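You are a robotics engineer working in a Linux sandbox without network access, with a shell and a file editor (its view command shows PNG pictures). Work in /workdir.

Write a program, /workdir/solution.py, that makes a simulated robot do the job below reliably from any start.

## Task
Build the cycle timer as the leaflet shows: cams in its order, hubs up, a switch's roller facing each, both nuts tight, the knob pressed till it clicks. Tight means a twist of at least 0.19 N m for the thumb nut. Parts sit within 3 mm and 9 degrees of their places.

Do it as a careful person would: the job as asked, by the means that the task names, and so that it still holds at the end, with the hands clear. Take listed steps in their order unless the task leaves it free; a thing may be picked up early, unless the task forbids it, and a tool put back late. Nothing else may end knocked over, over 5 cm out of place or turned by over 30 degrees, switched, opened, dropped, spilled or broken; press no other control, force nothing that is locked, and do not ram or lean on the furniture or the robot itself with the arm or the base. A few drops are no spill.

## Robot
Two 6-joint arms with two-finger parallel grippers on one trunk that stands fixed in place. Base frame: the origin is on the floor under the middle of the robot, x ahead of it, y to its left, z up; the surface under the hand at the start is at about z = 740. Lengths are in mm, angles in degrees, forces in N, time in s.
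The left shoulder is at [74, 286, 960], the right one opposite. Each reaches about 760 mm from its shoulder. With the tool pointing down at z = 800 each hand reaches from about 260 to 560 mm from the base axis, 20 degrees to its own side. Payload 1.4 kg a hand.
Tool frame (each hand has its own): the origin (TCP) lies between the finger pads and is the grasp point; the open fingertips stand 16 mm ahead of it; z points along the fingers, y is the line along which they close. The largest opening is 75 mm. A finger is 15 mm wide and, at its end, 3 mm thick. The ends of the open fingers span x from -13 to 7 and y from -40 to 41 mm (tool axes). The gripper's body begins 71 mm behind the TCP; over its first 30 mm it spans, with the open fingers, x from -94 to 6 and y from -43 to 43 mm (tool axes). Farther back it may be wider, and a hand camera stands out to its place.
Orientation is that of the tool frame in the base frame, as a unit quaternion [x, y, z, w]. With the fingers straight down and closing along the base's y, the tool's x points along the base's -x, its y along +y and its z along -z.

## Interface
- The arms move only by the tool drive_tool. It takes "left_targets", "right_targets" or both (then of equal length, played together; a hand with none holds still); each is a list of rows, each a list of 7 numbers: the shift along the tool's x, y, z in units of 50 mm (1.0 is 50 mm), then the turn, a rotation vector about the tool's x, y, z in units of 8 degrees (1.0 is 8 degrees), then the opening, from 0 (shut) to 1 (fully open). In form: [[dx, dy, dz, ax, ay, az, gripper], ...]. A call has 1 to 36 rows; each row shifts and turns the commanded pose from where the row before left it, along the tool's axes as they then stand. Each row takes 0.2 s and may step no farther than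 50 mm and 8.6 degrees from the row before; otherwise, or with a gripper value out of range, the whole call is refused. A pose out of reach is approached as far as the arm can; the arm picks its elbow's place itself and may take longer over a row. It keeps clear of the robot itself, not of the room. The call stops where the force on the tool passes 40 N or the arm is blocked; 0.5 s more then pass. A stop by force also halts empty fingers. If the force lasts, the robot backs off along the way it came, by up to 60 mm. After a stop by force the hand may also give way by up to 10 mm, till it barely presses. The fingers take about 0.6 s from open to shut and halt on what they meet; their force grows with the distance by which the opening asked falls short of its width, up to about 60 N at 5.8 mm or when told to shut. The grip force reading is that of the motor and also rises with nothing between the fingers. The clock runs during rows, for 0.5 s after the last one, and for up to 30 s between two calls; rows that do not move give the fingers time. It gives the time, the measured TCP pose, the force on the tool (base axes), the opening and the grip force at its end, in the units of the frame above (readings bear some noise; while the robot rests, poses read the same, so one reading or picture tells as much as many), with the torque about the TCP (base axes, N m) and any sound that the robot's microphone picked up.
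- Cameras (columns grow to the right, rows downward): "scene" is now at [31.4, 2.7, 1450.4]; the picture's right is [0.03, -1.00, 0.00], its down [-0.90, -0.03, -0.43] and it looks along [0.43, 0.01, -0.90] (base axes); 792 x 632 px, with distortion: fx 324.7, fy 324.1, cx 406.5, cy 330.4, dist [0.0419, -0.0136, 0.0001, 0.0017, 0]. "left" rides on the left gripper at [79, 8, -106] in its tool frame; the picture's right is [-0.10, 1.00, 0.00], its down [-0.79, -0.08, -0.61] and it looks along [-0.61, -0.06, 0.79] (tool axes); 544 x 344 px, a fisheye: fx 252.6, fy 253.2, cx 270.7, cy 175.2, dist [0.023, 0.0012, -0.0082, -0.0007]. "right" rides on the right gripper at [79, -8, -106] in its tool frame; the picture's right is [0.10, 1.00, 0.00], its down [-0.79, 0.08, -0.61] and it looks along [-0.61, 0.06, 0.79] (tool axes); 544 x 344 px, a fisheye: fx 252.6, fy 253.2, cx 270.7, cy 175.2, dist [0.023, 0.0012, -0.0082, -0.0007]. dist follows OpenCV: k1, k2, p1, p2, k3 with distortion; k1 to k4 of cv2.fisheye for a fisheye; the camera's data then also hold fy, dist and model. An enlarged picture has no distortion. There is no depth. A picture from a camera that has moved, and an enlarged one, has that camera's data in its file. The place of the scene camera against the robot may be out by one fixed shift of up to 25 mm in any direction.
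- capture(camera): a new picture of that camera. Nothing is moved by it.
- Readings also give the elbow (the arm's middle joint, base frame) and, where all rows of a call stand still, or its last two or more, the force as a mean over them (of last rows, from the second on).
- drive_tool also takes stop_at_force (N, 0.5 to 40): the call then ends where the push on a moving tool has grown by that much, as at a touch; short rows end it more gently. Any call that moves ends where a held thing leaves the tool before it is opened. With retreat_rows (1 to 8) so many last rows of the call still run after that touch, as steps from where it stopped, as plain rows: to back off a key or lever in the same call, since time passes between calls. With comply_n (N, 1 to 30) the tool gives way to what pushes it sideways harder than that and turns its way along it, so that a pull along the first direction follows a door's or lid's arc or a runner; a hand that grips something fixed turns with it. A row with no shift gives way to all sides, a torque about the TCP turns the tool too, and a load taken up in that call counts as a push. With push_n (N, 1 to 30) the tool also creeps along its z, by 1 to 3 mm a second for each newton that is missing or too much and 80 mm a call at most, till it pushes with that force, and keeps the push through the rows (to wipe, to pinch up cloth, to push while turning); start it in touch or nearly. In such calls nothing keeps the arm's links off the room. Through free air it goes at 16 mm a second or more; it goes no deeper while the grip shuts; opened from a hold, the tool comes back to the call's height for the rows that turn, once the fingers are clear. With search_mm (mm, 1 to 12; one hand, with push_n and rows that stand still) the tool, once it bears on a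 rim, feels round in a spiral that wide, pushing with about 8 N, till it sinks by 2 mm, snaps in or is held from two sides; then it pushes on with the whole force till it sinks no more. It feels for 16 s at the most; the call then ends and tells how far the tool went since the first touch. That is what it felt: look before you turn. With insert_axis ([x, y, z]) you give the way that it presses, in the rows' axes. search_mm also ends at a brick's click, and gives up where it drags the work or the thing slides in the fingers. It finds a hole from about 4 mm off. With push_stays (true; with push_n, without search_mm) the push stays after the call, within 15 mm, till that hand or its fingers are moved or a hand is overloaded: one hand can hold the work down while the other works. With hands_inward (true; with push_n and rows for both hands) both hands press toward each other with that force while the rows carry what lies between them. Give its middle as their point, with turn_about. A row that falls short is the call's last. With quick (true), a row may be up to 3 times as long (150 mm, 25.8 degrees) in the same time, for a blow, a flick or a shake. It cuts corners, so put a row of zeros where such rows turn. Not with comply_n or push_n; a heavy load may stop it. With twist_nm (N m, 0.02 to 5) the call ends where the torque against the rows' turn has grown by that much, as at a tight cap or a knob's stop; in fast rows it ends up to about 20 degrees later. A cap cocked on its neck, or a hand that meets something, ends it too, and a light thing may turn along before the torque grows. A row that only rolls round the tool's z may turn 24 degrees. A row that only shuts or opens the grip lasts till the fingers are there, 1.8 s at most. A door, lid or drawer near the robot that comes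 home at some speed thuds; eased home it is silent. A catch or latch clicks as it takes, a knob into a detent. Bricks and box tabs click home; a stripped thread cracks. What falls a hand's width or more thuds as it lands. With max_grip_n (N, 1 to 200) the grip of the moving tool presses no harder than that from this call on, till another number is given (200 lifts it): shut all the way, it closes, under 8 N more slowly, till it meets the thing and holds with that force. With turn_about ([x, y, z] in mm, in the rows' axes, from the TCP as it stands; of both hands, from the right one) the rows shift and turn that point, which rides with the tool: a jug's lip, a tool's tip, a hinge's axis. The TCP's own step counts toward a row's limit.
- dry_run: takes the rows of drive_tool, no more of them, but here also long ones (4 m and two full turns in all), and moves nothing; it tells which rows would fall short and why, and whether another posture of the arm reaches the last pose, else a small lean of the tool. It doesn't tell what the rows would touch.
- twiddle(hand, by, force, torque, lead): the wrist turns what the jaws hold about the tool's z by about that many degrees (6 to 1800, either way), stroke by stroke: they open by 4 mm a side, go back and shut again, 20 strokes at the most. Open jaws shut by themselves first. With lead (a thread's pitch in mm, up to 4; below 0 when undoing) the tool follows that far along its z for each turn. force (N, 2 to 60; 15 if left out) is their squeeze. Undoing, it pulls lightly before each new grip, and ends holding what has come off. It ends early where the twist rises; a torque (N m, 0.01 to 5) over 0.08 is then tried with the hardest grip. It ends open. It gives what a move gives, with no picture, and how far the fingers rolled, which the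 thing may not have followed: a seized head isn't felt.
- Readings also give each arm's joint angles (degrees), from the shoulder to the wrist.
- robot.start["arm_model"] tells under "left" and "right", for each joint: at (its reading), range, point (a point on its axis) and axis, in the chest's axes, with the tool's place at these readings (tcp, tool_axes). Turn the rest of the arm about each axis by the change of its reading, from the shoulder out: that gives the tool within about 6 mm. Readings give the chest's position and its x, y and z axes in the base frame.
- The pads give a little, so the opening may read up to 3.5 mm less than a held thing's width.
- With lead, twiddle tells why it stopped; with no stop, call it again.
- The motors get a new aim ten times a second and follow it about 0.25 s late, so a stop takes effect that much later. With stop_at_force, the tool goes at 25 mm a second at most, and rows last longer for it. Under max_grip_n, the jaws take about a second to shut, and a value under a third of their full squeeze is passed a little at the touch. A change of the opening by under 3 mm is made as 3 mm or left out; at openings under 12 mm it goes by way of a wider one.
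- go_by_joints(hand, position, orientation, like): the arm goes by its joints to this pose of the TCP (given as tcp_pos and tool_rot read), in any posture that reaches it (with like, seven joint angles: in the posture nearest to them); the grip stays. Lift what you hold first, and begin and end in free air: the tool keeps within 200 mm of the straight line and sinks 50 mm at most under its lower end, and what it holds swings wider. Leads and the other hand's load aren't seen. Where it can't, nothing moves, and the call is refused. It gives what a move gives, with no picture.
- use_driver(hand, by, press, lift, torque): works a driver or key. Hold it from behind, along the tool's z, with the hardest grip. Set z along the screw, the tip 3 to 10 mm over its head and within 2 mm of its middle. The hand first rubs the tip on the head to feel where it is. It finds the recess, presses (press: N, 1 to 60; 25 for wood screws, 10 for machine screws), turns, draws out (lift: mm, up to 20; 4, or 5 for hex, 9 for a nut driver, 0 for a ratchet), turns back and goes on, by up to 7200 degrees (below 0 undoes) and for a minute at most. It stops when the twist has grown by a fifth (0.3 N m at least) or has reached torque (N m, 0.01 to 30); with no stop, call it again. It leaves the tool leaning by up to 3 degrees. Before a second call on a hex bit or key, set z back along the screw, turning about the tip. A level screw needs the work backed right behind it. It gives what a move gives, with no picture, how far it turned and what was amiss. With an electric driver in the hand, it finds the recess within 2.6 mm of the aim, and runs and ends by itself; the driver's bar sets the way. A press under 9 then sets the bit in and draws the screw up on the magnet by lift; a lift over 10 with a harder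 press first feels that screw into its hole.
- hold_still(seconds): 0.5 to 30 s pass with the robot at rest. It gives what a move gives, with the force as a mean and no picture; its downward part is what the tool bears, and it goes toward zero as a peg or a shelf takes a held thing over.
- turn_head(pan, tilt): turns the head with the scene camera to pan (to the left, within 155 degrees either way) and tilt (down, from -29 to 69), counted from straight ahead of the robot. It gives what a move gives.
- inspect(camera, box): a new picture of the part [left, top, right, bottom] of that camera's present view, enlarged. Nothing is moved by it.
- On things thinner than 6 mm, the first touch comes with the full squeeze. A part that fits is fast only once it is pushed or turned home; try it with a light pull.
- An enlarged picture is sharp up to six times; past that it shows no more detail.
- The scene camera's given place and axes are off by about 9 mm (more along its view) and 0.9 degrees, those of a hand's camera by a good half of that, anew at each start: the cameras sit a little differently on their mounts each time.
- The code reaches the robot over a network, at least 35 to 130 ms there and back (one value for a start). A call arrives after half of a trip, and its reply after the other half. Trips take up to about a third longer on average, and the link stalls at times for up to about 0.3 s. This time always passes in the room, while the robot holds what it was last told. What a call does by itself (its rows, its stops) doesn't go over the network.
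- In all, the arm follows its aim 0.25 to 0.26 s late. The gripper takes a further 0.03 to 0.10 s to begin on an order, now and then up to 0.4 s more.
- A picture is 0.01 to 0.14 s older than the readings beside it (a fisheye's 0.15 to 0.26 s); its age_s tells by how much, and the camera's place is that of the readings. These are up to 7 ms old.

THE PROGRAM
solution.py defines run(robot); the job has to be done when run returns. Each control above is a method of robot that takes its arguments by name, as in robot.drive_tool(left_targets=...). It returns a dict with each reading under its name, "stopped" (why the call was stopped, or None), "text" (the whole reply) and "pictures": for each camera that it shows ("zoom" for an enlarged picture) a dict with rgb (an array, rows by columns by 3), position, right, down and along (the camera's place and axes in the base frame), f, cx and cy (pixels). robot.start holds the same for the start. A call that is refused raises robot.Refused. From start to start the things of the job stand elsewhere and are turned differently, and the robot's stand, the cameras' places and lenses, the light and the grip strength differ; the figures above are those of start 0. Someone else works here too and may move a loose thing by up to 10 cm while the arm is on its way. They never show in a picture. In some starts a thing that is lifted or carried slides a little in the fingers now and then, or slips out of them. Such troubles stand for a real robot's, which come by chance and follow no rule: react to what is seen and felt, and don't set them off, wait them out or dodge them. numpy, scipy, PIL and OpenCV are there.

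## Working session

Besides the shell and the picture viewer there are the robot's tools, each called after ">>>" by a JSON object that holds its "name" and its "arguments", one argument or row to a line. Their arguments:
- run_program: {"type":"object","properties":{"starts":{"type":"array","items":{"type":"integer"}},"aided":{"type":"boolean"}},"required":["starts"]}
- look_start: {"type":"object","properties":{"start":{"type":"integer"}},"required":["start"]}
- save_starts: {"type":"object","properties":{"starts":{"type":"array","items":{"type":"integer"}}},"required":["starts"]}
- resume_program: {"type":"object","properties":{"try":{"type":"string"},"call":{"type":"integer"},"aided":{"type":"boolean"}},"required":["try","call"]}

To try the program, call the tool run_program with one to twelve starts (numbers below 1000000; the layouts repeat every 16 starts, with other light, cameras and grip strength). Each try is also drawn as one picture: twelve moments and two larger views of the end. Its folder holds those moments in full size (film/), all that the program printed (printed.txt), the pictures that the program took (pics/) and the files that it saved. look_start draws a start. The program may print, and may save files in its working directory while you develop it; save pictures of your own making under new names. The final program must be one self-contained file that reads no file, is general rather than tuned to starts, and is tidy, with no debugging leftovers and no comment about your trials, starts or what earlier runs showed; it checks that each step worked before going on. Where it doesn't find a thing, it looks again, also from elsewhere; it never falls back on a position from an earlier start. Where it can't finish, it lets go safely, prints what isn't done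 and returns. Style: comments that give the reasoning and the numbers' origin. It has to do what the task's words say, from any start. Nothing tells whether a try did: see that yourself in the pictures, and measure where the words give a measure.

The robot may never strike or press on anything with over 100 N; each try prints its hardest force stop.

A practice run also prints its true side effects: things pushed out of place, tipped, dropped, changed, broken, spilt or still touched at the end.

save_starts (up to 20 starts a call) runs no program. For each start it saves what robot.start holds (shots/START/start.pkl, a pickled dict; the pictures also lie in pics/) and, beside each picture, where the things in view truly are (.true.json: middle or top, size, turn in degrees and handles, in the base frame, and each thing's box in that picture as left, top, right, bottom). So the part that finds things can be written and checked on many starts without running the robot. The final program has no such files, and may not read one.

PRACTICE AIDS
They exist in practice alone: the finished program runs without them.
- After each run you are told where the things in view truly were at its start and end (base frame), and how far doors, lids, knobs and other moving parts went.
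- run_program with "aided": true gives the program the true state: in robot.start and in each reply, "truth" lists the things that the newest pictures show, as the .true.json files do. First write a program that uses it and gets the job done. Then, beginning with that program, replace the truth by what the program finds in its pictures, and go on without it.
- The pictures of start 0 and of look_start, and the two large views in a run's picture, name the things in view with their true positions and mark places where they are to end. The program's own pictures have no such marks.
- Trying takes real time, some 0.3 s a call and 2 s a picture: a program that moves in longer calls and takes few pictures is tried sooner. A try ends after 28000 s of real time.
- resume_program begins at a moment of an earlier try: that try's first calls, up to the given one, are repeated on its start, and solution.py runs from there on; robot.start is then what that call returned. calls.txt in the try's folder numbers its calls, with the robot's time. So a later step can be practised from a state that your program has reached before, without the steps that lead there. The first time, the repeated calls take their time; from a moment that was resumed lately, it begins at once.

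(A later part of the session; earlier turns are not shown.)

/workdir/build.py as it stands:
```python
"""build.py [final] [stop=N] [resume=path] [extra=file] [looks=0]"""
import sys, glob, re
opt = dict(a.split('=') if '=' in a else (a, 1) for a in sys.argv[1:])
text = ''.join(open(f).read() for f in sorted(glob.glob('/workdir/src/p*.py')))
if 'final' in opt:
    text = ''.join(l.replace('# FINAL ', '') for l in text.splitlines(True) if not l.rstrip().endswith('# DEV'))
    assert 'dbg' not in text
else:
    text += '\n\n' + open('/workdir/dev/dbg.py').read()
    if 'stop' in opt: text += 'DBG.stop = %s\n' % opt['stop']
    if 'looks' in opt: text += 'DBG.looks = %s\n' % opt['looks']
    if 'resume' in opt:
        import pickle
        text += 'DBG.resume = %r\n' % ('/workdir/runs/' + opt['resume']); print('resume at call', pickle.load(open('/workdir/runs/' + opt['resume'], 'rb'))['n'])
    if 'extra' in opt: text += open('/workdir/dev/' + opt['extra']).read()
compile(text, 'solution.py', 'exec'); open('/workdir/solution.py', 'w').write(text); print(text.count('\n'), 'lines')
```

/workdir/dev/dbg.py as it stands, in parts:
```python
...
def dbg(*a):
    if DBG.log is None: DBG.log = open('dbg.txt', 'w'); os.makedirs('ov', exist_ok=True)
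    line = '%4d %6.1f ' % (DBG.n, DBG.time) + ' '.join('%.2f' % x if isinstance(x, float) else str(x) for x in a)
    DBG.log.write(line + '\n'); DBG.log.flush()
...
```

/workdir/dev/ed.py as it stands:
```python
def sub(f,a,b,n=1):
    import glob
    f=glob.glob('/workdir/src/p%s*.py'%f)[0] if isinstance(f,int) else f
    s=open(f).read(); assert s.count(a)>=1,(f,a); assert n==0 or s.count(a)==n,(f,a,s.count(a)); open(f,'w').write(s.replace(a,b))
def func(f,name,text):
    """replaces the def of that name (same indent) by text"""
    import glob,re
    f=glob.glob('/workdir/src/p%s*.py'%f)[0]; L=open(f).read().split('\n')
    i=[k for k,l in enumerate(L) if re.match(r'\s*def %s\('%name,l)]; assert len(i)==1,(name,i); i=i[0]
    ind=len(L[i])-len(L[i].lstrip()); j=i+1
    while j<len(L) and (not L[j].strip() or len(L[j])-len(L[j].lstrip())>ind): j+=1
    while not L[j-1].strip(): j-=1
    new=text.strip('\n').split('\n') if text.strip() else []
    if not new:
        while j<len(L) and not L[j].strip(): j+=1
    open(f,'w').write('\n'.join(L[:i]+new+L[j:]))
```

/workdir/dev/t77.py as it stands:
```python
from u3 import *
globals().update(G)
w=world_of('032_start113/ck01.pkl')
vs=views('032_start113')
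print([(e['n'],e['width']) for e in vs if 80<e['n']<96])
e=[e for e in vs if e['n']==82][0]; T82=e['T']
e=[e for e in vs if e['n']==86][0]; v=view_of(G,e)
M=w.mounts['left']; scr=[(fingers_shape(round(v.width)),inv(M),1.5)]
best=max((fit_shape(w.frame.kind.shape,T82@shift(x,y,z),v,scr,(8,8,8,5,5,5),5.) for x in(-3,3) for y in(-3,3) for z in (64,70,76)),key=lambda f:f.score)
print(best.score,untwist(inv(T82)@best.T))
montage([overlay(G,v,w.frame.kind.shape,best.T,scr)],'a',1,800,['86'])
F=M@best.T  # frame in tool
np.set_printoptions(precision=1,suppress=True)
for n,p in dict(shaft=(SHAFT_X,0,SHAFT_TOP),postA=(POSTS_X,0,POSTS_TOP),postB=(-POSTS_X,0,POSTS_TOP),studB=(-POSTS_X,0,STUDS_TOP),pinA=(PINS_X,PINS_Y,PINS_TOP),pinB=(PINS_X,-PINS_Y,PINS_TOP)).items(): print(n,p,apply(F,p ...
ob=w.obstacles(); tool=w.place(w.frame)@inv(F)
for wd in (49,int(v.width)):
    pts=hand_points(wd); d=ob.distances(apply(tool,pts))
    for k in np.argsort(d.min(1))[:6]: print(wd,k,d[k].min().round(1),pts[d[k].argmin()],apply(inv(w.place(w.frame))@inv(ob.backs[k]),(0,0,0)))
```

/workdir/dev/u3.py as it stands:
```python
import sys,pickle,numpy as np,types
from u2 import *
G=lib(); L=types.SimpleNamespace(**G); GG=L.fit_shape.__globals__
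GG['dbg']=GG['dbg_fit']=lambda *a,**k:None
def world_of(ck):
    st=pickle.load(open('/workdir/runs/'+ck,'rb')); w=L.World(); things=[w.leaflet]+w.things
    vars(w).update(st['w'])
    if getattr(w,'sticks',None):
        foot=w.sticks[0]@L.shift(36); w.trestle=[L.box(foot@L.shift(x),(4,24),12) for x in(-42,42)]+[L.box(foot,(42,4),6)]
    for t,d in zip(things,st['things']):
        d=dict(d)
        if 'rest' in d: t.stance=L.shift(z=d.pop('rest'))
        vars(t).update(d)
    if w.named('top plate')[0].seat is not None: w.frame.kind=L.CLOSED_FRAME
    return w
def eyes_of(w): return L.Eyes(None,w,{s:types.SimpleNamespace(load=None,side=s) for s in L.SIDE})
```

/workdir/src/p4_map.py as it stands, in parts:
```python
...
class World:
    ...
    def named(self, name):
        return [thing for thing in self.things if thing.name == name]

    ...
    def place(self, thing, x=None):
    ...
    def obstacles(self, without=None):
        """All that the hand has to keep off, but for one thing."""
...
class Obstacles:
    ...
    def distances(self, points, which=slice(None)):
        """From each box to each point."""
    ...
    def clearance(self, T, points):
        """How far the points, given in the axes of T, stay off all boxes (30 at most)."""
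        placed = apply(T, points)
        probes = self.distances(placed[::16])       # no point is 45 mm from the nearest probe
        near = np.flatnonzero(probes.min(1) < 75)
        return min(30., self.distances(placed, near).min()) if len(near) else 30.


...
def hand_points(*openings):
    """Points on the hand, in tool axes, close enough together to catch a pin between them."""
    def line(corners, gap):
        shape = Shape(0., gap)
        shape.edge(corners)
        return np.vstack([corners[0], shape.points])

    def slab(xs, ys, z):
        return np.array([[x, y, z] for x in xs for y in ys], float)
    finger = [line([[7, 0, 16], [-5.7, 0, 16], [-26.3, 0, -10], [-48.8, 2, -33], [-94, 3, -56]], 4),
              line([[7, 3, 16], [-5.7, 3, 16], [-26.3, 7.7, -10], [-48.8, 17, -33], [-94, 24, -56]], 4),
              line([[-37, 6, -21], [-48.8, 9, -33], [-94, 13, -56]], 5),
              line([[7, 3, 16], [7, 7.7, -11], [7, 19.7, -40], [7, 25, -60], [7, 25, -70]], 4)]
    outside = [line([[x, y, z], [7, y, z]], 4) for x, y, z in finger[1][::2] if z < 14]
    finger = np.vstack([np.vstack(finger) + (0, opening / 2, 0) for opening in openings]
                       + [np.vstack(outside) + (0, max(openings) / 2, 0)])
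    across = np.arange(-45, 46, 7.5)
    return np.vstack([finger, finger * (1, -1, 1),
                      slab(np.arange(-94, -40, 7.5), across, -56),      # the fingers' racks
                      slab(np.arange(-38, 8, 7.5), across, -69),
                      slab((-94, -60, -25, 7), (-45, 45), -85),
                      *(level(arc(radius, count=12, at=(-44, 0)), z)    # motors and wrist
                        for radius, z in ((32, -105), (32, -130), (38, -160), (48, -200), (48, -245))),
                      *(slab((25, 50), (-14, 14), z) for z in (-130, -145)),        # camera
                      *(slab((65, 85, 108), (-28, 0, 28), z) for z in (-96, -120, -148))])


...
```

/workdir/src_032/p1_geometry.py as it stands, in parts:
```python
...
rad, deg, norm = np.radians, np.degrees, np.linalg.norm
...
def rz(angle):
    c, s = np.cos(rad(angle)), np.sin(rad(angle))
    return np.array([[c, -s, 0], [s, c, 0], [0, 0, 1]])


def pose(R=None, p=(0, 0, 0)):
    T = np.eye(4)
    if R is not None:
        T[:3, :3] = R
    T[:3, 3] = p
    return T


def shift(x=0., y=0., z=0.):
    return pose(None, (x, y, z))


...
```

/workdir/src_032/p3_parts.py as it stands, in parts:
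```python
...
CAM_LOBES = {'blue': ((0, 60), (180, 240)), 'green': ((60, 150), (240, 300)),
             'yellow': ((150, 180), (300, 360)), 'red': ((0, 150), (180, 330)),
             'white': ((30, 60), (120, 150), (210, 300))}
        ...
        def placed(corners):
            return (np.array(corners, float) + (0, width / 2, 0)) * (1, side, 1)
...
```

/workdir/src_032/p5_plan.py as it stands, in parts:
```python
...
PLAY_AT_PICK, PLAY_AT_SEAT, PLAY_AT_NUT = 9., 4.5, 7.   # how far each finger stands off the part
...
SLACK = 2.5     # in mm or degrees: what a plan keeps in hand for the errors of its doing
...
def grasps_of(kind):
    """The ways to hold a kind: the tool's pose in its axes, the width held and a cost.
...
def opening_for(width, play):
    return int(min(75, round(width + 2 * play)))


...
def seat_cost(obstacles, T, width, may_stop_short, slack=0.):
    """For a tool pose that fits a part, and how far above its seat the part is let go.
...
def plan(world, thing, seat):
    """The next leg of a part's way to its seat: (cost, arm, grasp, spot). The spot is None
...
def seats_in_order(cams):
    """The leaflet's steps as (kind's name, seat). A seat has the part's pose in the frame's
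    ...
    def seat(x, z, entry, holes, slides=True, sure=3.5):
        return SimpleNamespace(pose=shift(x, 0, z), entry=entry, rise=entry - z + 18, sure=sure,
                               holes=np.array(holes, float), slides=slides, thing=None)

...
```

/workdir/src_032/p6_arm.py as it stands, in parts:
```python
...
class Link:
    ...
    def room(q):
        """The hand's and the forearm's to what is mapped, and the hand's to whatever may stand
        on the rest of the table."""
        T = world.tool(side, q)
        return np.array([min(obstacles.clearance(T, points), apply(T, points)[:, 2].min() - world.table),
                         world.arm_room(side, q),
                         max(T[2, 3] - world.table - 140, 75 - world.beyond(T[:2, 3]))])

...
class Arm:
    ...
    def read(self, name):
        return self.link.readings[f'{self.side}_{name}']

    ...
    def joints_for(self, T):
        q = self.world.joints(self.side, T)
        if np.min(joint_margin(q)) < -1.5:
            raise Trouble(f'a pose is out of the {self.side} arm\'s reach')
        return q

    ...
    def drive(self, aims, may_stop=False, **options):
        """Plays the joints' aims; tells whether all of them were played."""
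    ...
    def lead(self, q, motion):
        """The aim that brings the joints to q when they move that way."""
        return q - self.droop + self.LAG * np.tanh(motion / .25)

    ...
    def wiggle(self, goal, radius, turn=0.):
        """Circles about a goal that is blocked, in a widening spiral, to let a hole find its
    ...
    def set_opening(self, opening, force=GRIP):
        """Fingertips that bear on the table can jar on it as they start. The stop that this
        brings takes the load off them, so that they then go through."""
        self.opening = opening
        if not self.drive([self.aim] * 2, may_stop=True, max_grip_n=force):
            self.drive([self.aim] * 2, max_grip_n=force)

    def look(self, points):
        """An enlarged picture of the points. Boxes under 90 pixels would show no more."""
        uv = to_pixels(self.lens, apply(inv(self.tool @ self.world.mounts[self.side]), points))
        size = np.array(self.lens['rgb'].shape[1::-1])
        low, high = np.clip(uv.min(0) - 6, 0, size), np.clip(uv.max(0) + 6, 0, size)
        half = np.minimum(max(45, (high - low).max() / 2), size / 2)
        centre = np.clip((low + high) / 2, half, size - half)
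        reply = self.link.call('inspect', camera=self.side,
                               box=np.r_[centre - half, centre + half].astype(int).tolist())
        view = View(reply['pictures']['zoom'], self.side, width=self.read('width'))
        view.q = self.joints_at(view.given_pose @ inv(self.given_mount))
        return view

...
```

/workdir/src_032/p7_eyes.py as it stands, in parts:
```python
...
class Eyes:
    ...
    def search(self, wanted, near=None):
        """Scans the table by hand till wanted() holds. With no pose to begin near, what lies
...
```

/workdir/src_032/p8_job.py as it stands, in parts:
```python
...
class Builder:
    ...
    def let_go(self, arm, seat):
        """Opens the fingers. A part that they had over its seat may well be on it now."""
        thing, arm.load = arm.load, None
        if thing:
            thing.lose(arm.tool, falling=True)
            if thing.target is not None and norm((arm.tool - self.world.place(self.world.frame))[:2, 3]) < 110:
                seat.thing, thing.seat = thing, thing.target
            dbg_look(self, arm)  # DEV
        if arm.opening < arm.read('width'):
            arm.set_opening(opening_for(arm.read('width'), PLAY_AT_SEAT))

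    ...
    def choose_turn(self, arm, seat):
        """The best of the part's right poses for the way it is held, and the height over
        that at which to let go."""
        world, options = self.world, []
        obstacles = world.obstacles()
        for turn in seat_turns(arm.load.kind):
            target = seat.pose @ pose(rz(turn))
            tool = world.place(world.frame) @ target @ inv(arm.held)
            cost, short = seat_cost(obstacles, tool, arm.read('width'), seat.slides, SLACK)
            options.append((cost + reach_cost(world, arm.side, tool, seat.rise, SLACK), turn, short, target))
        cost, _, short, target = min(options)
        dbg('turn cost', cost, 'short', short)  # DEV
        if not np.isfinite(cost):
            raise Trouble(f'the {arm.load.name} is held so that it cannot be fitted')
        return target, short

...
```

```bash
cd /workdir; grep -n "wiggle(" src/*.py; for r in 032_start99 030_start92 029_start76 032_start148; do echo == $r; grep -v "learn\|fit measure\|settle\|route" runs/$r/dbg.txt | grep -B6 -A6 "stuck on" | cut -c1-150; done
```

```text
src/p6_arm.py:243:    def wiggle(self, goal, radius, turn=0.):
src/p8_job.py:307:                arm.wiggle(at(entry - 6, bias), 4.)
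== 032_start99
 483  747.3 fit load top plate score 0.76 n 258 [-0.01  0.   -0.02 -0.03 -0.02  0.  ]
 484  747.3 miss 0.72 [-0.51 -0.18 22.52 -0.09 -0.03  0.27] height 4.4
 485  749.6 stroke 2.33 [-0.04  1.91  0.16 -0.24  0.19  0.37] aim 0.79 [-3.1, 1.1, 0.5]
 486  749.6 fit load top plate score 0.81 n 258 [-0.01 -0.02 -0.1   0.08 -0.06 -0.01]
 487  749.6 CONTACT top plate [-1.34 -0.57 16.11 -0.37  0.62 -0.19] depth 8.0 cam [-85.48   9.65] (0, 0)
 488  752.0 slid [-0.79  0.56 13.91  0.35  0.02 -0.03] short 1.00 [2.4, -1.9, 10.3]
 488  752.0 TROUBLE the top plate stuck on its way down 
 492  756.8 put down top plate [310.  150.  738.4] tilt 0 [-37.  31. 122.  28.  -0.  38.]
 494  760.2 STOPPED drive_tool stopped in row 8 (left hand): the held thing left the tool; the commanded pose is now the measured one | time: 760.2 le
 494  760.2 TROUBLE the left arm was stopped: stopped in row 8 (left hand): the held thing left the tool; the commanded pose is now the measured one 
 505  773.6 fit spot top plate score 0.75 n 375 0.65 [304.27 152.7  746.02] -80.96 lie 0
 505  773.6 plan top plate left cost 1.6 0 (0, 0) [305.38 151.61] None
 508  778.3 fit fallen top plate 0 score 0.79 n 393 [ 1.46 -1.19 -1.42  0.13 -1.07 -0.53]
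== 030_start92
 635 1010.3 fit load top plate score 0.79 n 259 [-0.02 -0.06 -0.07 -0.07  0.06 -0.  ]
 636 1010.3 miss 1.09 [-1.07 -0.15 22.58  0.09  0.34  0.06] height 5.5
 637 1012.4 stroke 1.97 [-0.06  1.42 -0.24  0.21  0.01  0.03] aim 0.88 [-1.2, -0.4, -0.4]
 638 1012.4 fit load top plate score 0.74 n 258 [ 0.01 -0.    0.17 -0.06 -0.1   0.04]
 639 1012.4 CONTACT top plate [-1.79 -0.65 19.88 -0.46  0.21  0.12] depth 4.2 cam [78.68 -7.57] (0, 0)
 640 1014.8 slid [-0.8  -0.38 12.97 -0.31  0.04  0.04] short 1.00 [3.2, 0.7, 7.9]
 640 1014.8 TROUBLE the top plate stuck on its way down 
 644 1019.3 put down top plate [370.   105.   737.71] tilt 0 [-38.  44.  97.  39.   0.  46.]
 649 1032.5 plan top plate left cost 4.2 180 (0, 0) [372.25 102.04] None
 652 1034.7 fit fallen top plate 0 score 0.79 n 314 [ 0.67 -1.33  0.75  0.1   0.39  0.36]
 655 1040.7 stroke 1.97 [-0.07  0.99  0.06 -0.02  0.08  0.02] aim 1.38 [-0.4, 0.0, 5.1]
 655 1040.7 pick off [-3.18  0.7  -1.91 -0.01 -0.65  0.14]
 656 1042.3 grip 33.20 34.00 46.90
== 029_start76
 552  862.3 fit load top plate score 0.68 n 290 [ 0.01  0.02 -0.08  0.18  0.06  0.01]
 553  862.3 miss 2.03 [-1.31 -0.97 22.56  0.03  0.12  0.49] height 6.4
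 554  864.4 stroke 2.09 [ 0.04  1.74 -0.25  0.05 -0.05  0.21] aim 0.65 [-1.2, 0.7, -0.5]
 555  864.4 fit load top plate score 0.73 n 290 [-0.03 -0.34  1.02 -0.   -0.91 -0.31]
 556  864.4 CONTACT top plate [-1.26 -1.33 19.37 -0.57 -0.51  0.06] depth 4.7 cam [ 77.54 -14.27] (0, 0)
 557  866.6 slid [ 0.34 -0.8  13.46 -0.07 -0.38 -0.1 ] short 1.00 [2.0, 1.4, 9.2]
 557  866.6 TROUBLE the top plate stuck on its way down 
 561  871.0 put down top plate [370.   120.   737.18] tilt 0 [-36.  42. 101.  37.  -1.  48.]
 566  883.5 plan top plate left cost 4.1 180 (0, 0) [373.08 117.55] None
 572  891.3 stroke 2.02 [-0.09  1.05 -0.14  0.24  0.02 -0.  ] aim 1.36 [-0.2, 0.0, 3.7]
 572  891.3 pick off [-3.16  1.23 -1.82 -0.16 -0.59  0.19]
 573  892.9 grip 33.00 34.00 46.70
 575  894.4 fit load top plate score 0.81 n 288 [-0.35  0.11 -0.76 -0.67  0.77  0.28]
== 032_start148
 105  168.9 fit load switch score 0.53 n 215 [ 1.48 -0.05 -1.68  0.1  -0.94  0.05]
 106  168.9 miss 0.70 [ 0.69  0.08 54.51  0.33 -0.93  0.03] height 7.6
 107  171.1 stroke 2.13 [ 0.06  2.11 -0.85  0.38 -0.01 -0.06] aim 0.77 [-1.1, 0.2, -0.6]
 108  171.1 fit load switch score 0.51 n 217 [-0.3   0.    0.32  0.08  0.14 -0.02]
 109  171.1 CONTACT switch [ 0.37  0.16 50.32 -0.1  -0.63  0.14] depth 5.7 cam [-84.59   2.97] (0, 0)
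 110  175.6 slid [ 0.2   3.42 46.19  2.2   1.15 -0.42] short 1.00 [0.0, -1.7, 17.5]
 110  175.6 TROUBLE the switch stuck on its way down 
 115  181.4 put down switch [490.    15.   738.17] tilt 0 [-39.  62.  61.  54.   1. 103.]
 120  191.2 plan switch left cost 9.9 0 (0, -5) [341.15 -69.28] None
 126  204.4 stroke 1.61 [-0.1   0.62 -0.61  0.35  0.04  0.15] aim 1.80 [-1.0, 2.5, 4.6]
 126  204.4 pick off [ 0.15 -1.46 -3.11  0.44 -0.1   0.2 ] height 2.97
 127  206.0 grip 35.60 36.00 44.90 height 2.27
 129  207.4 fit load switch score 0.78 n 215 [ 1.38 -0.12  0.8   0.1   0.17 -0.29]
```

```bash
cd /workdir; for r in 032_start106 032_start126; do echo == $r; grep -v "learn\|settle\|route" runs/$r/dbg.txt | grep -B4 -A7 "lost from sight" | cut -c1-170; done; cat > dev/fin.py <<'E'
import sys,glob,re,numpy as np
for run in sorted(glob.glob('/workdir/runs/'+sys.argv[1]+'*')):
    step=None; T={}; snap=[]; H={}
    for l in open(run+'/dbg.txt'):
        m=re.search(r'STEP (\d+)',l)
        if m: step=int(m[1])
        m=re.search(r'wring \S+ \[\S+ \S+ (\S+)\]',l)
        if m: T.setdefault(step,[]).append(float(m[1]))
        m=re.search(r'heard: (.*)',l)
        if m: snap.append('%s:%s'%(step,m[1].strip()[:12]))
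    print(run[14:],[(k,len(v),round(max(np.convolve(v,[.5,.5],'valid')),2)) for k,v in T.items()],snap)
E
python3 dev/fin.py '03[12]'
```

```text
== 032_start106
 872 1470.2 fit measure frame score 0.89 n 377 misfit 0.00 spread [1.29 1.37 0.93 0.25 0.25 0.25]
 872 1470.2 fit seat knob score 0.85 n 280 [-0.2   0.24  3.02 -0.38 -0.06  0.02] [0.84 0.84 0.84 0.84 0.85 0.31 0.31 0.24 0.19]
 875 1474.5 fit measure frame score 0.58 n 474 misfit 0.00 spread [1.31 1.27 0.92 0.25 0.25 0.25]
 875 1474.5 fit seat knob score 0.19 n 279 [ 0.11 -0.05  3.85  0.08  0.2   0.07] [0.16 0.18 0.18 0.19 0.17 0.17 0.16 0.1  0.12]
 875 1474.5 TROUBLE the knob was lost from sight 
 878 1476.9 fit measure frame score 0.63 n 452 misfit 0.00 spread [1.31 1.28 0.92 0.25 0.25 0.25]
 878 1476.9 fit seat knob score 0.70 n 279 [ 0.01 -0.32  3.25  0.59 -0.02 -0.12] [0.69 0.7  0.7  0.7  0.7  0.28 0.24 0.23 0.2 ]
 881 1479.4 fit measure frame score 0.63 n 453 misfit 0.00 spread [1.31 1.27 0.92 0.25 0.25 0.25]
 881 1479.4 fit seat knob score 0.71 n 280 [ 0.08 -0.32  3.28  0.45  0.05 -0.08] [0.7  0.7  0.71 0.71 0.71 0.28 0.24 0.22 0.2 ]
 884 1486.2 stroke 1.43 [ 0.21  0.74 -0.21  0.16 -0.13  0.18] aim 1.18 [0.7, 0.2, 2.7]
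 885 1487.4 press 6 [1.0, 0.9, 6.0] [-0.66 -0.22 -0.67 -0.07  0.22  0.03]
 886 1488.6 press 10 [-0.4, 0.2, 12.1] [-0.32 -1.1  -1.85 -0.18  0.25 -0.09]
== 032_start126
 695 1137.1 fit seat thumb nut score 0.82 n 210 [ 0.13  0.16  6.07 -0.02  0.4  -0.11] [0.16 0.23 0.82 0.82 0.82 0.82 0.82 0.82 0.14]
 695 1137.1 turning left 410.00 185.00 [  0. 168.   0.]
 700 1150.0 fit measure frame score 0.65 n 594 misfit 0.00 spread [1.22 1.37 1.11 0.26 0.26 0.25]
 700 1150.0 fit seat thumb nut score 0.18 n 225 [-0.15  0.15  4.59 -0.29 -0.16 -0.01] [0.12 0.1  0.17 0.18 0.15 0.11 0.04 0.04 0.07]
 700 1150.0 TROUBLE the thumb nut was lost from sight 
 705 1154.8 fit measure frame score 0.68 n 518 misfit 0.00 spread [1.29 1.42 1.12 0.26 0.26 0.25]
 705 1154.8 fit seat thumb nut score 0.20 n 212 [-0.08  0.07  4.57 -0.04 -0.09  0.  ] [0.11 0.13 0.18 0.2  0.19 0.18 0.04 0.06 0.06]
 708 1160.1 fit measure frame score 0.66 n 641 misfit 0.00 spread [1.54 1.6  1.04 0.26 0.25 0.25]
 708 1160.1 fit seat thumb nut score 0.85 n 211 [-0.05  0.    6.25  0.18 -0.04 -0.17] [0.23 0.2  0.85 0.85 0.85 0.85 0.85 0.85 0.14]
 708 1160.1 turning left 410.00 185.00 [  0. 168.   0.]
 711 1165.7 fit measure frame score 0.65 n 583 misfit 0.00 spread [1.22 1.36 1.11 0.26 0.26 0.25]
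 711 1165.7 fit seat thumb nut score 0.80 n 225 [-0.56  1.43  4.08 -1.27 -0.73 -0.03] [0.14 0.13 0.21 0.2  0.2  0.16 0.05 0.05 0.07]
031_start100 [] []
031_start101 [(13, 14, np.float64(0.42)), (14, 12, np.float64(0.43))] ['16:snap']
031_start103 [(13, 7, np.float64(0.43)), (14, 14, np.float64(0.4))] ['16:snap']
031_start105 [(13, 13, np.float64(0.41)), (14, 4, np.float64(0.42))] ['16:snap']
031_start107 [(13, 16, np.float64(0.4)), (14, 10, np.float64(0.43))] ['16:snap']
031_start108 [(13, 3, np.float64(0.44)), (14, 3, np.float64(0.4))] ['16:snap']
031_start109 [(13, 7, np.float64(0.42)), (14, 22, np.float64(0.38))] ['16:snap']
031_start110 [(13, 7, np.float64(0.4)), (14, 62, np.float64(0.42))] ['16:snap']
031_start111 [(13, 14, np.float64(0.41)), (14, 5, np.float64(0.44))] ['16:snap']
031_start96 [(13, 7, np.float64(0.42)), (14, 16, np.float64(0.43))] ['16:snap']
031_start97 [(13, 11, np.float64(0.4)), (14, 18, np.float64(0.44))] ['14:thud', '16:snap']
031_start98 [(13, 20, np.float64(0.42)), (14, 8, np.float64(0.42))] ['16:snap']
032_start106 [(13, 18, np.float64(0.34)), (14, 21, np.float64(0.4))] ['16:snap']
032_start112 [(13, 21, np.float64(0.42)), (14, 5, np.float64(0.4))] ['16:snap']
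032_start113 [] []
032_start114 [(13, 23, np.float64(0.39)), (14, 8, np.float64(0.41))] ['16:snap']
032_start116 [(13, 10, np.float64(0.4)), (14, 10, np.float64(0.4))] ['16:snap']
032_start123 [(13, 20, np.float64(0.44)), (14, 11, np.float64(0.42))] ['16:snap']
032_start126 [(13, 14, np.float64(0.4)), (14, 21, np.float64(0.4))] ['16:snap']
032_start128 [(13, 7, np.float64(0.41)), (14, 23, np.float64(0.43))] ['16:snap']
032_start130 [(13, 24, np.float64(0.35)), (14, 13, np.float64(0.4))] ['16:snap']
032_start132 [(13, 8, np.float64(0.42)), (14, 8, np.float64(0.42))] ['16:snap']
032_start148 [(13, 12, np.float64(0.4)), (14, 9, np.float64(0.41))] ['16:snap']
032_start99 [(13, 22, np.float64(0.4)), (14, 9, np.float64(0.4))] ['14:thud', '16:snap']
```

```bash
cd /workdir; python3 - <<'E'
import re,numpy as np
for run,st in (('032_start106',13),('032_start130',13),('031_start110',14),('031_start109',14)):
    step=None; w=[];fr=[];hs=[]
    for l in open(f'runs/{run}/dbg.txt'):
        m=re.search(r'STEP (\d+)',l)
        if m: step=int(m[1])
        if step!=st: continue
        m=re.search(r'wring (\S+) \[\S+ \S+ (\S+)\] \[.*?\] (\S+) J6 (\S+) (\S+)',l)
        if m: w.append(('|' if m[1]=='2.00' else '')+'%d/%.1f'%(100*float(m[2]),float(m[5]))); g=m[3]
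        m=re.search(r'turned .*\[\S+ \S+ (\S+)\]$',l)
        if m: fr.append(float(m[1]))
        m=re.search(r'fit seat thumb nut score \S+ n \d+ \[(.*?)\]',l)
        if m: hs.append(m[1].split()[2])
    print(run,'grip',g,'free %.3f'%np.median(fr),'last',fr[-6:],'heights',' '.join(hs),'\n ',' '.join(w))
E
```

```text
032_start106 grip 57.50 free 0.040 last [0.04, 0.06, 0.02, 0.03, 0.07, 0.14] heights 5.48 5.43 4.95 4.4 3.74 3.01 2.46 1.8 1.23 0.48 0.01 -0.39 
  |11/1.2 13/1.8 15/1.9 20/1.9 27/2.1 27/2.4 25/2.3 15/2.0 13/1.6 8/1.6 15/2.0 23/1.9 28/2.1 32/2.4 25/2.3 35/2.6 34/2.7 35/2.6
032_start130 grip 58.30 free 0.050 last [0.07, 0.08, 0.06, 0.06, 0.01, 0.25] heights 4.86 5.87 5.41 4.73 4.15 3.48 3. 2.29 1.75 1.11 0.44 0.23 
  |23/1.9 26/2.4 30/2.6 33/2.6 35/2.4 32/2.4 35/2.5 34/2.8 34/2.4 35/2.2 35/2.4 31/2.1 25/2.1 27/2.2 22/1.6 23/1.5 17/1.2 19/1.3 19/1.7 24/1.9 22/1.8 28/2.1 35/2.1 27/2.0
031_start110 grip 59.40 free 0.040 last [0.05, 0.0, 0.05, 0.04, 0.01, 0.14] heights 5.77 3.69 2.4 1.77 1.04 0.09 -0.22 -0.84 -1.9 -1.81 -2.44 -2.89 
  |8/0.7 8/0.8 5/0.7 1/0.8 3/0.6 5/0.7 3/0.9 3/0.6 7/0.6 -2/0.6 2/0.5 5/0.5 -1/0.7 8/0.7 -1/0.7 4/0.7 |7/0.5 7/0.7 8/0.9 7/0.7 6/0.8 9/1.0 8/0.8 7/0.6 4/0.6 5/0.5 6/0.5 8/1.0 5/0.5 6/0.5 3/0.5 8/0.7 |0/0.8 1/0.8 3/0.4 6/0.5 12/0.8 6/0.6 2/0.5 3/0.3 5/0.5 0/0.6 0/0.5 3/0.3 2/0.6 5/0.8 5/0.6 3/0.7 |26/1.4 22/1.6 23/1.9 33/2.1 26/2.3 27/2.5 31/2.3 38/2.7 36/2.6 32/2.9 34/2.8 37/2.8 37/2.8 48/3.2
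031_start109 grip 56.40 free 0.040 last [0.0, -0.01, 0.05, 0.01, 0.02, 0.17] heights 5.95 6.48 5.87 5.33 4.51 4.09 3.34 2.67 2.16 1.45 0.78 0.55 
  |21/1.6 20/1.7 26/1.8 26/2.1 33/2.3 31/2.1 34/2.4 32/2.5 43/2.6 32/2.3 28/2.2 21/2.0 25/2.1 26/1.6 15/1.8 19/1.4 25/1.9 23/1.9 28/1.6 28/1.9 31/2.4 44/2.6
```

```bash
cd /workdir/dev; python3 - <<'E'
from ed import *
func(6,'wiggle','''    def wiggle(self, goal, radius):
        """Circles about a goal that is blocked, in a widening spiral, to let a hole find its
        pin. The shoulder keeps leaning on it."""
        phases = np.arange(0, 1081, 45)
        sizes = radius * np.linspace(.3, 1, len(phases))
        spiral = [shift(*size * rz(phase)[0]) @ goal for phase, size in zip(phases, sizes)]
        path = self.joints_for(np.array([goal, *spiral, goal]))
        motion = 8 * np.diff(path, axis=0)
        motion[:, 1] = 1
        return self.drive(self.lead(path[1:], motion), may_stop=True)
''')
sub(6,'''    def look(self, points):''','''    def release(self):
        """Opens from a part where there is little room. Free fingers come within 0.5 mm of
        their opening; if they do not, they are wedged in the frame, and would lift it."""
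        width = self.read('width')
        self.set_opening(opening_for(width, PLAY_AT_SEAT))
        if self.read('width') < self.opening - 1:
            dbg('WEDGED', width, self.opening, self.read('width'))  # DEV
            self.set_opening(round(max(self.read('width') - 3, width + 2)))

    def look(self, points):''')
sub(8,"arm.set_opening(opening_for(arm.read('width'), PLAY_AT_SEAT))","arm.release()",0)
sub(8,"seat_cost(obstacles, tool, arm.read('width'), seat.slides, SLACK)","seat_cost(obstacles, tool, arm.read('width'), seat.slides, SLACK - 1)")
E
cd ..; diff src/p8_job.py src_032/p8_job.py; cd dev; python3 - <<'E'
from u3 import *
globals().update(G)
w=world_of('032_start113/ck01.pkl'); seats=seats_in_order([c+' cam' for c in CAM_LOBES]); th=w.named('ratchet wheel')[0]
p=plan(w,th,seats[1][1]); print(p[0],p[1],p[2].yaw,p[2].tilt,p[3])
ob=w.obstacles(without=th)
for g in grasps_of(th.kind):
    if g.tilt==(10,0) and g.yaw<=180: print(g.yaw, np.round(seat_cost(ob,w.place(w.frame)@seats[1][1].pose@g.T,g.width,True),1),end='; ')
E
```

```text
99c99
<             arm.release()
---
>             arm.set_opening(opening_for(arm.read('width'), PLAY_AT_SEAT))
246c246
<             cost, short = seat_cost(obstacles, tool, arm.read('width'), seat.slides, SLACK - 1)
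---
>             cost, short = seat_cost(obstacles, tool, arm.read('width'), seat.slides, SLACK)
320c320
<         arm.release()
---
>         arm.set_opening(opening_for(arm.read('width'), PLAY_AT_SEAT))
12.790951172180474 left 165 (0, 0) None
0 [ 4.5 10. ]; 15 [ 7.7 13. ]; 30 [inf  1.]; 45 [inf  1.]; 60 [inf  1.]; 75 [inf  1.]; 90 [inf  1.]; 105 [inf  1.]; 120 [inf  1.]; 135 [inf  1.]; 150 [inf  1.]; 165 [ 4.5 10. ]; 180 [ 4.5 10. ]; 
```

```bash
cd /workdir/dev; python3 - <<'E'
from ed import *
sub(4,"""              line([[-37, 6, -21], [-48.8, 9, -33], [-94, 13, -56]], 5),
""","")
sub(4,"""    outside = [line([[x, y, z], [7, y, z]], 4) for x, y, z in finger[1][::2] if z < 14]
""","""    ribs = [line([[x, 3, z], [x, y, z], [7, y, z]], 4) for x, y, z in finger[1][::2] if z < 14]
""")
sub(4,"np.vstack(outside)","np.vstack(ribs)")
E
python3 t77.py | tail -6 | head -3; (python3 t60.py $(cat /tmp/R) > /tmp/o1 &  python3 t60.py $(cat /tmp/S) > /tmp/o2; wait); cat /tmp/o1 /tmp/o2 > /tmp/after2; diff <(cut -d' ' -f1,2,4- /tmp/after) <(cut -d' ' -f1,2,4- /tmp/after2); cut -d' ' -f3 /tmp/after2 | tr '\n' ' '; python3 - <<'E'
from u3 import *
for o in ((0,),(75,),(20,29),(50,68)):
    p=L.hand_points(*o); print(len(p), np.linalg.norm(p[:,None]-p[None,::16],axis=2).min(1).max())
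E
```

```text
56 15 -1.7 [-18.9  47.9 -42.6] [-68.    0.   39.1]
56 14 -0.9 [-18.8  44.3 -31.4] [-68.    0.   32.2]
56 12 -0.3 [ -2.9 -44.3 -31.4] [27. 11. 32.]
24s 19s 21s 16s 14s 18s 19s 20s 20s 22s 17s 26s 15s 24s 30s 18s 962 103.07106800959566
962 103.07106800959566
1142 83.13843876330611
1142 83.13843876330611
```

```bash
cd /workdir/dev; python3 - <<'E'
from ed import *
sub(4,"""        probes = self.distances(placed[::16])       # no point is 45 mm from the nearest probe
        near = np.flatnonzero(probes.min(1) < 75)
""","""        # One point of each 26 mm cube, 45 mm across its corners, tells which boxes matter.
        _, probes = np.unique(points // 26 @ (1, 1e2, 1e4), return_index=True)
        near = np.flatnonzero(self.distances(placed[probes]).min(1) < 75)
""")
E
(python3 t60.py $(cat /tmp/R) > /tmp/o1 &  python3 t60.py $(cat /tmp/S) > /tmp/o2; wait); cat /tmp/o1 /tmp/o2 > /tmp/after3; diff <(cut -d' ' -f1,2,4- /tmp/after3) <(cut -d' ' -f1,2,4- /tmp/after2); cut -d' ' -f3 /tmp/after3 | tr '\n' ' '; cd ..; sed -n 1,178p src/p4_map.py
```

```text
31s 24s 25s 20s 17s 21s 24s 25s 25s 27s 21s 31s 19s 30s 37s 21s # ---------------------------------------------------------------------------- the map

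class Thing:
    def __init__(self, name, slot):
        self.name, self.slot = name, slot       # slot: where the filter keeps its x, y and yaw
        self.kind = kind = KINDS.get(name)
        self.mapped = False     # it stands on the table at its place in the map
        self.seat = None        # its pose in the frame's axes, once it is fitted
        self.target = None      # the one that it is being fitted to
        self.stance = shift(z=kind.rest if kind else 0.)        # its height and lean over the table
        self.turn_is_sure = self.has_fallen = False
        self.last_seen = None   # the pose at which it went missing
        self.relays = 0         # how often it has been set down since it was last lost
        self.failed_grasps = []     # the tool's poses at which it was not seen, or not got hold of
        self.vain_searches = 0
        self.not_at = []        # places where a closer look did not bear out a sighting

    @property
    def rest(self):
        return self.stance[2, 3]

    def lose(self, T, falling=False):
        self.mapped, self.seat, self.last_seen, self.relays = False, None, T, 0
        self.has_fallen |= falling
        self.not_at = [] if falling else self.not_at + [T[:2, 3]]

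    def may_be(self, kind, T):
        """Whether a sighting can be of this thing. One that has misled twice is not believed again."""
        return (kind in (self.kind.upright.lies if self.has_fallen else [self.kind])
                and sum(norm(T[:2, 3] - xy) < 12 for xy in self.not_at[-6:]) < 2)


class World:
    """One Kalman filter for where the things stand and for what is wrong with the readings.

    For each arm it holds six joint offsets, the sag of shoulder and elbow and a shift of
    the base; then the head camera's error, the table's height and each thing's x, y, yaw.
    """
    ARM, SCENE, TABLE = {'left': 0, 'right': 11}, 22, 28
    # What the model leaves over in one picture: the gears' play, and the edge fit's own bias.
    PLAY = {'scene': (.5, .5, 1, .1, .1, .1), 'left': (.8, .8, .8, .25, .25, .25)}
    PLAY['right'] = PLAY['left']

    def __init__(self):
        names = ['leaflet'] + [name for name, kind in KINDS.items() for _ in range(kind.count)]
        self.leaflet, *self.things = [Thing(name, 29 + 3 * i) for i, name in enumerate(names)]
        self.platform = Thing('platform', 0)
        self.frame = self.named('frame')[0]
        spread = [2, 2, 2, 2.5, 2.5, 4, 1, 1, 2, 2, 2] * 2 + [15, 15, 20, 1, 1, 1, 4]
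        self.P = np.diag(np.square(spread + [1.] * 3 * len(names)))
        self.x = np.zeros(len(self.P))
        self.x[self.TABLE] = 740.
        self.mounts = {}        # each hand's camera in its tool axes
        self.trestle = []       # the boxes of the H of sticks on which the plate lies
        self.found_at = []      # places that are known to be on the table

    def named(self, name):
        return [thing for thing in self.things if thing.name == name]

    @property
    def table(self):
        return self.x[self.TABLE]

    def beyond(self, xy):
        """How far places lie outside the hull of those at which things were found."""
        hull = ConvexHull(self.found_at).equations
        return (xy @ hull[:, :2].T + hull[:, 2]).max(-1)

    def joint_errors(self, side, q, x):
        errors = x[self.ARM[side]:][:11]
        upper, fore, _ = np.sin(link_angles(np.moveaxis(q, -1, 0)))
        sag = np.zeros_like(q)
        sag[..., 1], sag[..., 2] = errors[6] * (upper + fore) / 1.5, errors[7] * fore
        return errors[:6] + sag

    def tool(self, side, q, x=None):
        """Where the tool truly is when the joints read q."""
        x = self.x if x is None else x
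        base = x[self.ARM[side] + 8:][:3]
        return shift(*base) @ forward(side, q + self.joint_errors(side, q, x))

    def joints(self, side, T):
        """What the joints have to read for the tool to be truly at T (or a stack of them)."""
        true = inverse(side, shift(*-self.x[self.ARM[side] + 8:][:3]) @ T)
        return true - self.joint_errors(side, true - self.joint_errors(side, true, self.x), self.x)

    def camera(self, view, x=None):
        x = self.x if x is None else x
        if view.camera == 'scene':
            return view.given_pose @ twist(x[self.SCENE:][:6])
        return self.tool(view.camera, view.q, x) @ self.mounts[view.camera]

    def place(self, thing, x=None):
        x = self.x if x is None else x
        if thing is self.platform:
            return PLATFORM
        if thing.seat is not None:
            return self.place(self.frame, x) @ thing.seat
        px, py, yaw = x[thing.slot:][:3]
        if thing is self.leaflet:
            return leaflet_pose(px, py, yaw, x[self.TABLE])
        return pose(rz(yaw), (px, py, x[self.TABLE])) @ thing.stance

    def put(self, thing, T, spread=(40, 40, 30)):
        """Forgets where the thing was; it is now about at T."""
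        own = slice(thing.slot, thing.slot + 3)
        self.x[own] = *T[:2, 3], yaw_of(T) + (90 if thing is self.leaflet else 0)
        self.P[own, :] = self.P[:, own] = 0
        self.P[own, own] = np.diag(np.square(spread))
        thing.mapped = True

    def lay(self, thing, kind, view, fit):
        """Maps a part that has fallen. It lies flat on the table, unless the picture shows it
        higher or more tilted than the error of a fit accounts for."""
        camera = self.camera(view)
        T, eye = camera @ fit.T, camera[:3, 3]
        if T[2, 3] - self.table < .025 * norm(fit.T[:3, 3]) and tilt_of(T) < 7:
            T = pose(rz(yaw_of(T)), eye + (T[:3, 3] - eye) * (eye[2] - self.table) / (eye[2] - T[2, 3]))
        thing.kind = kind
        thing.stance = pose(rz(-yaw_of(T)) @ T[:3, :3], (0, 0, max(0, round(T[2, 3] - self.table, 1))))
        self.put(thing, T)

    def linearise(self, view, thing, x):
        """The thing in the camera's axes, and how that moves (in its own) with the state."""
        T = inv(self.camera(view, x)) @ self.place(thing, x)
        own = range(self.SCENE, self.TABLE) if view.camera == 'scene' else range(
            self.ARM[view.camera], self.ARM[view.camera] + 11)
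        H = np.zeros((6, len(x)))
        for i in [*own, self.TABLE, *range(thing.slot, thing.slot + 3)]:
            nudged = x.copy()
            nudged[i] += .01
            H[:, i] = untwist(inv(self.camera(view, nudged) @ T) @ self.place(thing, nudged)) / .01
        swing = np.stack([untwist(inv(T) @ twist(d) @ T) / .01 for d in .01 * np.eye(6)], 1)
        noise = swing @ np.diag(np.square(self.PLAY[view.camera])) @ swing.T
        return T, H, noise

    def expect(self, view, thing):
        """Where the picture should show the thing, and the spread of that."""
        T, H, noise = self.linearise(view, thing, self.x)
        return T, np.sqrt(np.diag(H @ self.P @ H.T + noise))

    def learn(self, view, thing, fit):
        """Takes in a fit, unless it is at odds with a thing that stands on the table."""
        size = thing.kind.radius if thing.kind else 200.
        pixel = norm(fit.T[:3, 3]) / view.f
        # Edges are found a third of a pixel too far in or out, which reads as range and tilt.
        ray = fit.T[:3, :3].T @ fit.T[:3, 3] * (.3 * pixel + .05) / size
        bias = np.diag(np.square([.2, .2, .2] + [deg((.5 * pixel + .15) / size)] * 3))
        bias[:3, :3] += np.outer(ray, ray)
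        x = self.x
        for _ in range(3):
            T, H, noise = self.linearise(view, thing, x)
            S = H @ self.P @ H.T + noise + bias + np.linalg.inv(fit.info + 1e-4 * np.eye(6))
            miss = untwist(inv(T) @ fit.T) + H @ (x - self.x)
            gain = self.P @ H.T @ np.linalg.inv(S)
            x = self.x + gain @ miss
        surprise = np.sqrt(miss @ np.linalg.solve(S, miss))
        dbg('learn', thing.name, view.camera, 'score %.2f surprise %.1f' % (fit.score, surprise), miss)  # DEV
        if surprise > 7:
            return False
        self.x, self.P = x, self.P - gain @ S @ gain.T
        self.P = (self.P + self.P.T) / 2
        return True

    def furniture(self):
        return [box(PLATFORM @ shift(z=-66), PLATFORM_HALF + (3, 8), 72),
                box(self.place(self.leaflet) @ shift(0, LEAFLET_HEIGHT / 2, -40),
                    (LEAFLET_WIDTH / 2, LEAFLET_HEIGHT / 2), 42)]

    def arm_room(self, side, q):
        """How far the forearm and the wrist, 45 mm in radius, stay off what is tall and off the
        parts on the table. They come low when the hand leans far."""
        points = forearm(side, q)
        tall = Obstacles(self.furniture() + [box(self.place(self.frame), (60, 0), SHAFT_TOP, 18)], self.table)
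        gaps = tall.distances(points.reshape(-1, 3)).min(0).reshape(points.shape[:-1])
        return np.minimum(gaps, points[..., 2] - self.table - 22).min(-1) - 45

    def obstacles(self, without=None):
```

```bash
cd /workdir && python3 build.py looks=0
```

```text
2823 lines
```

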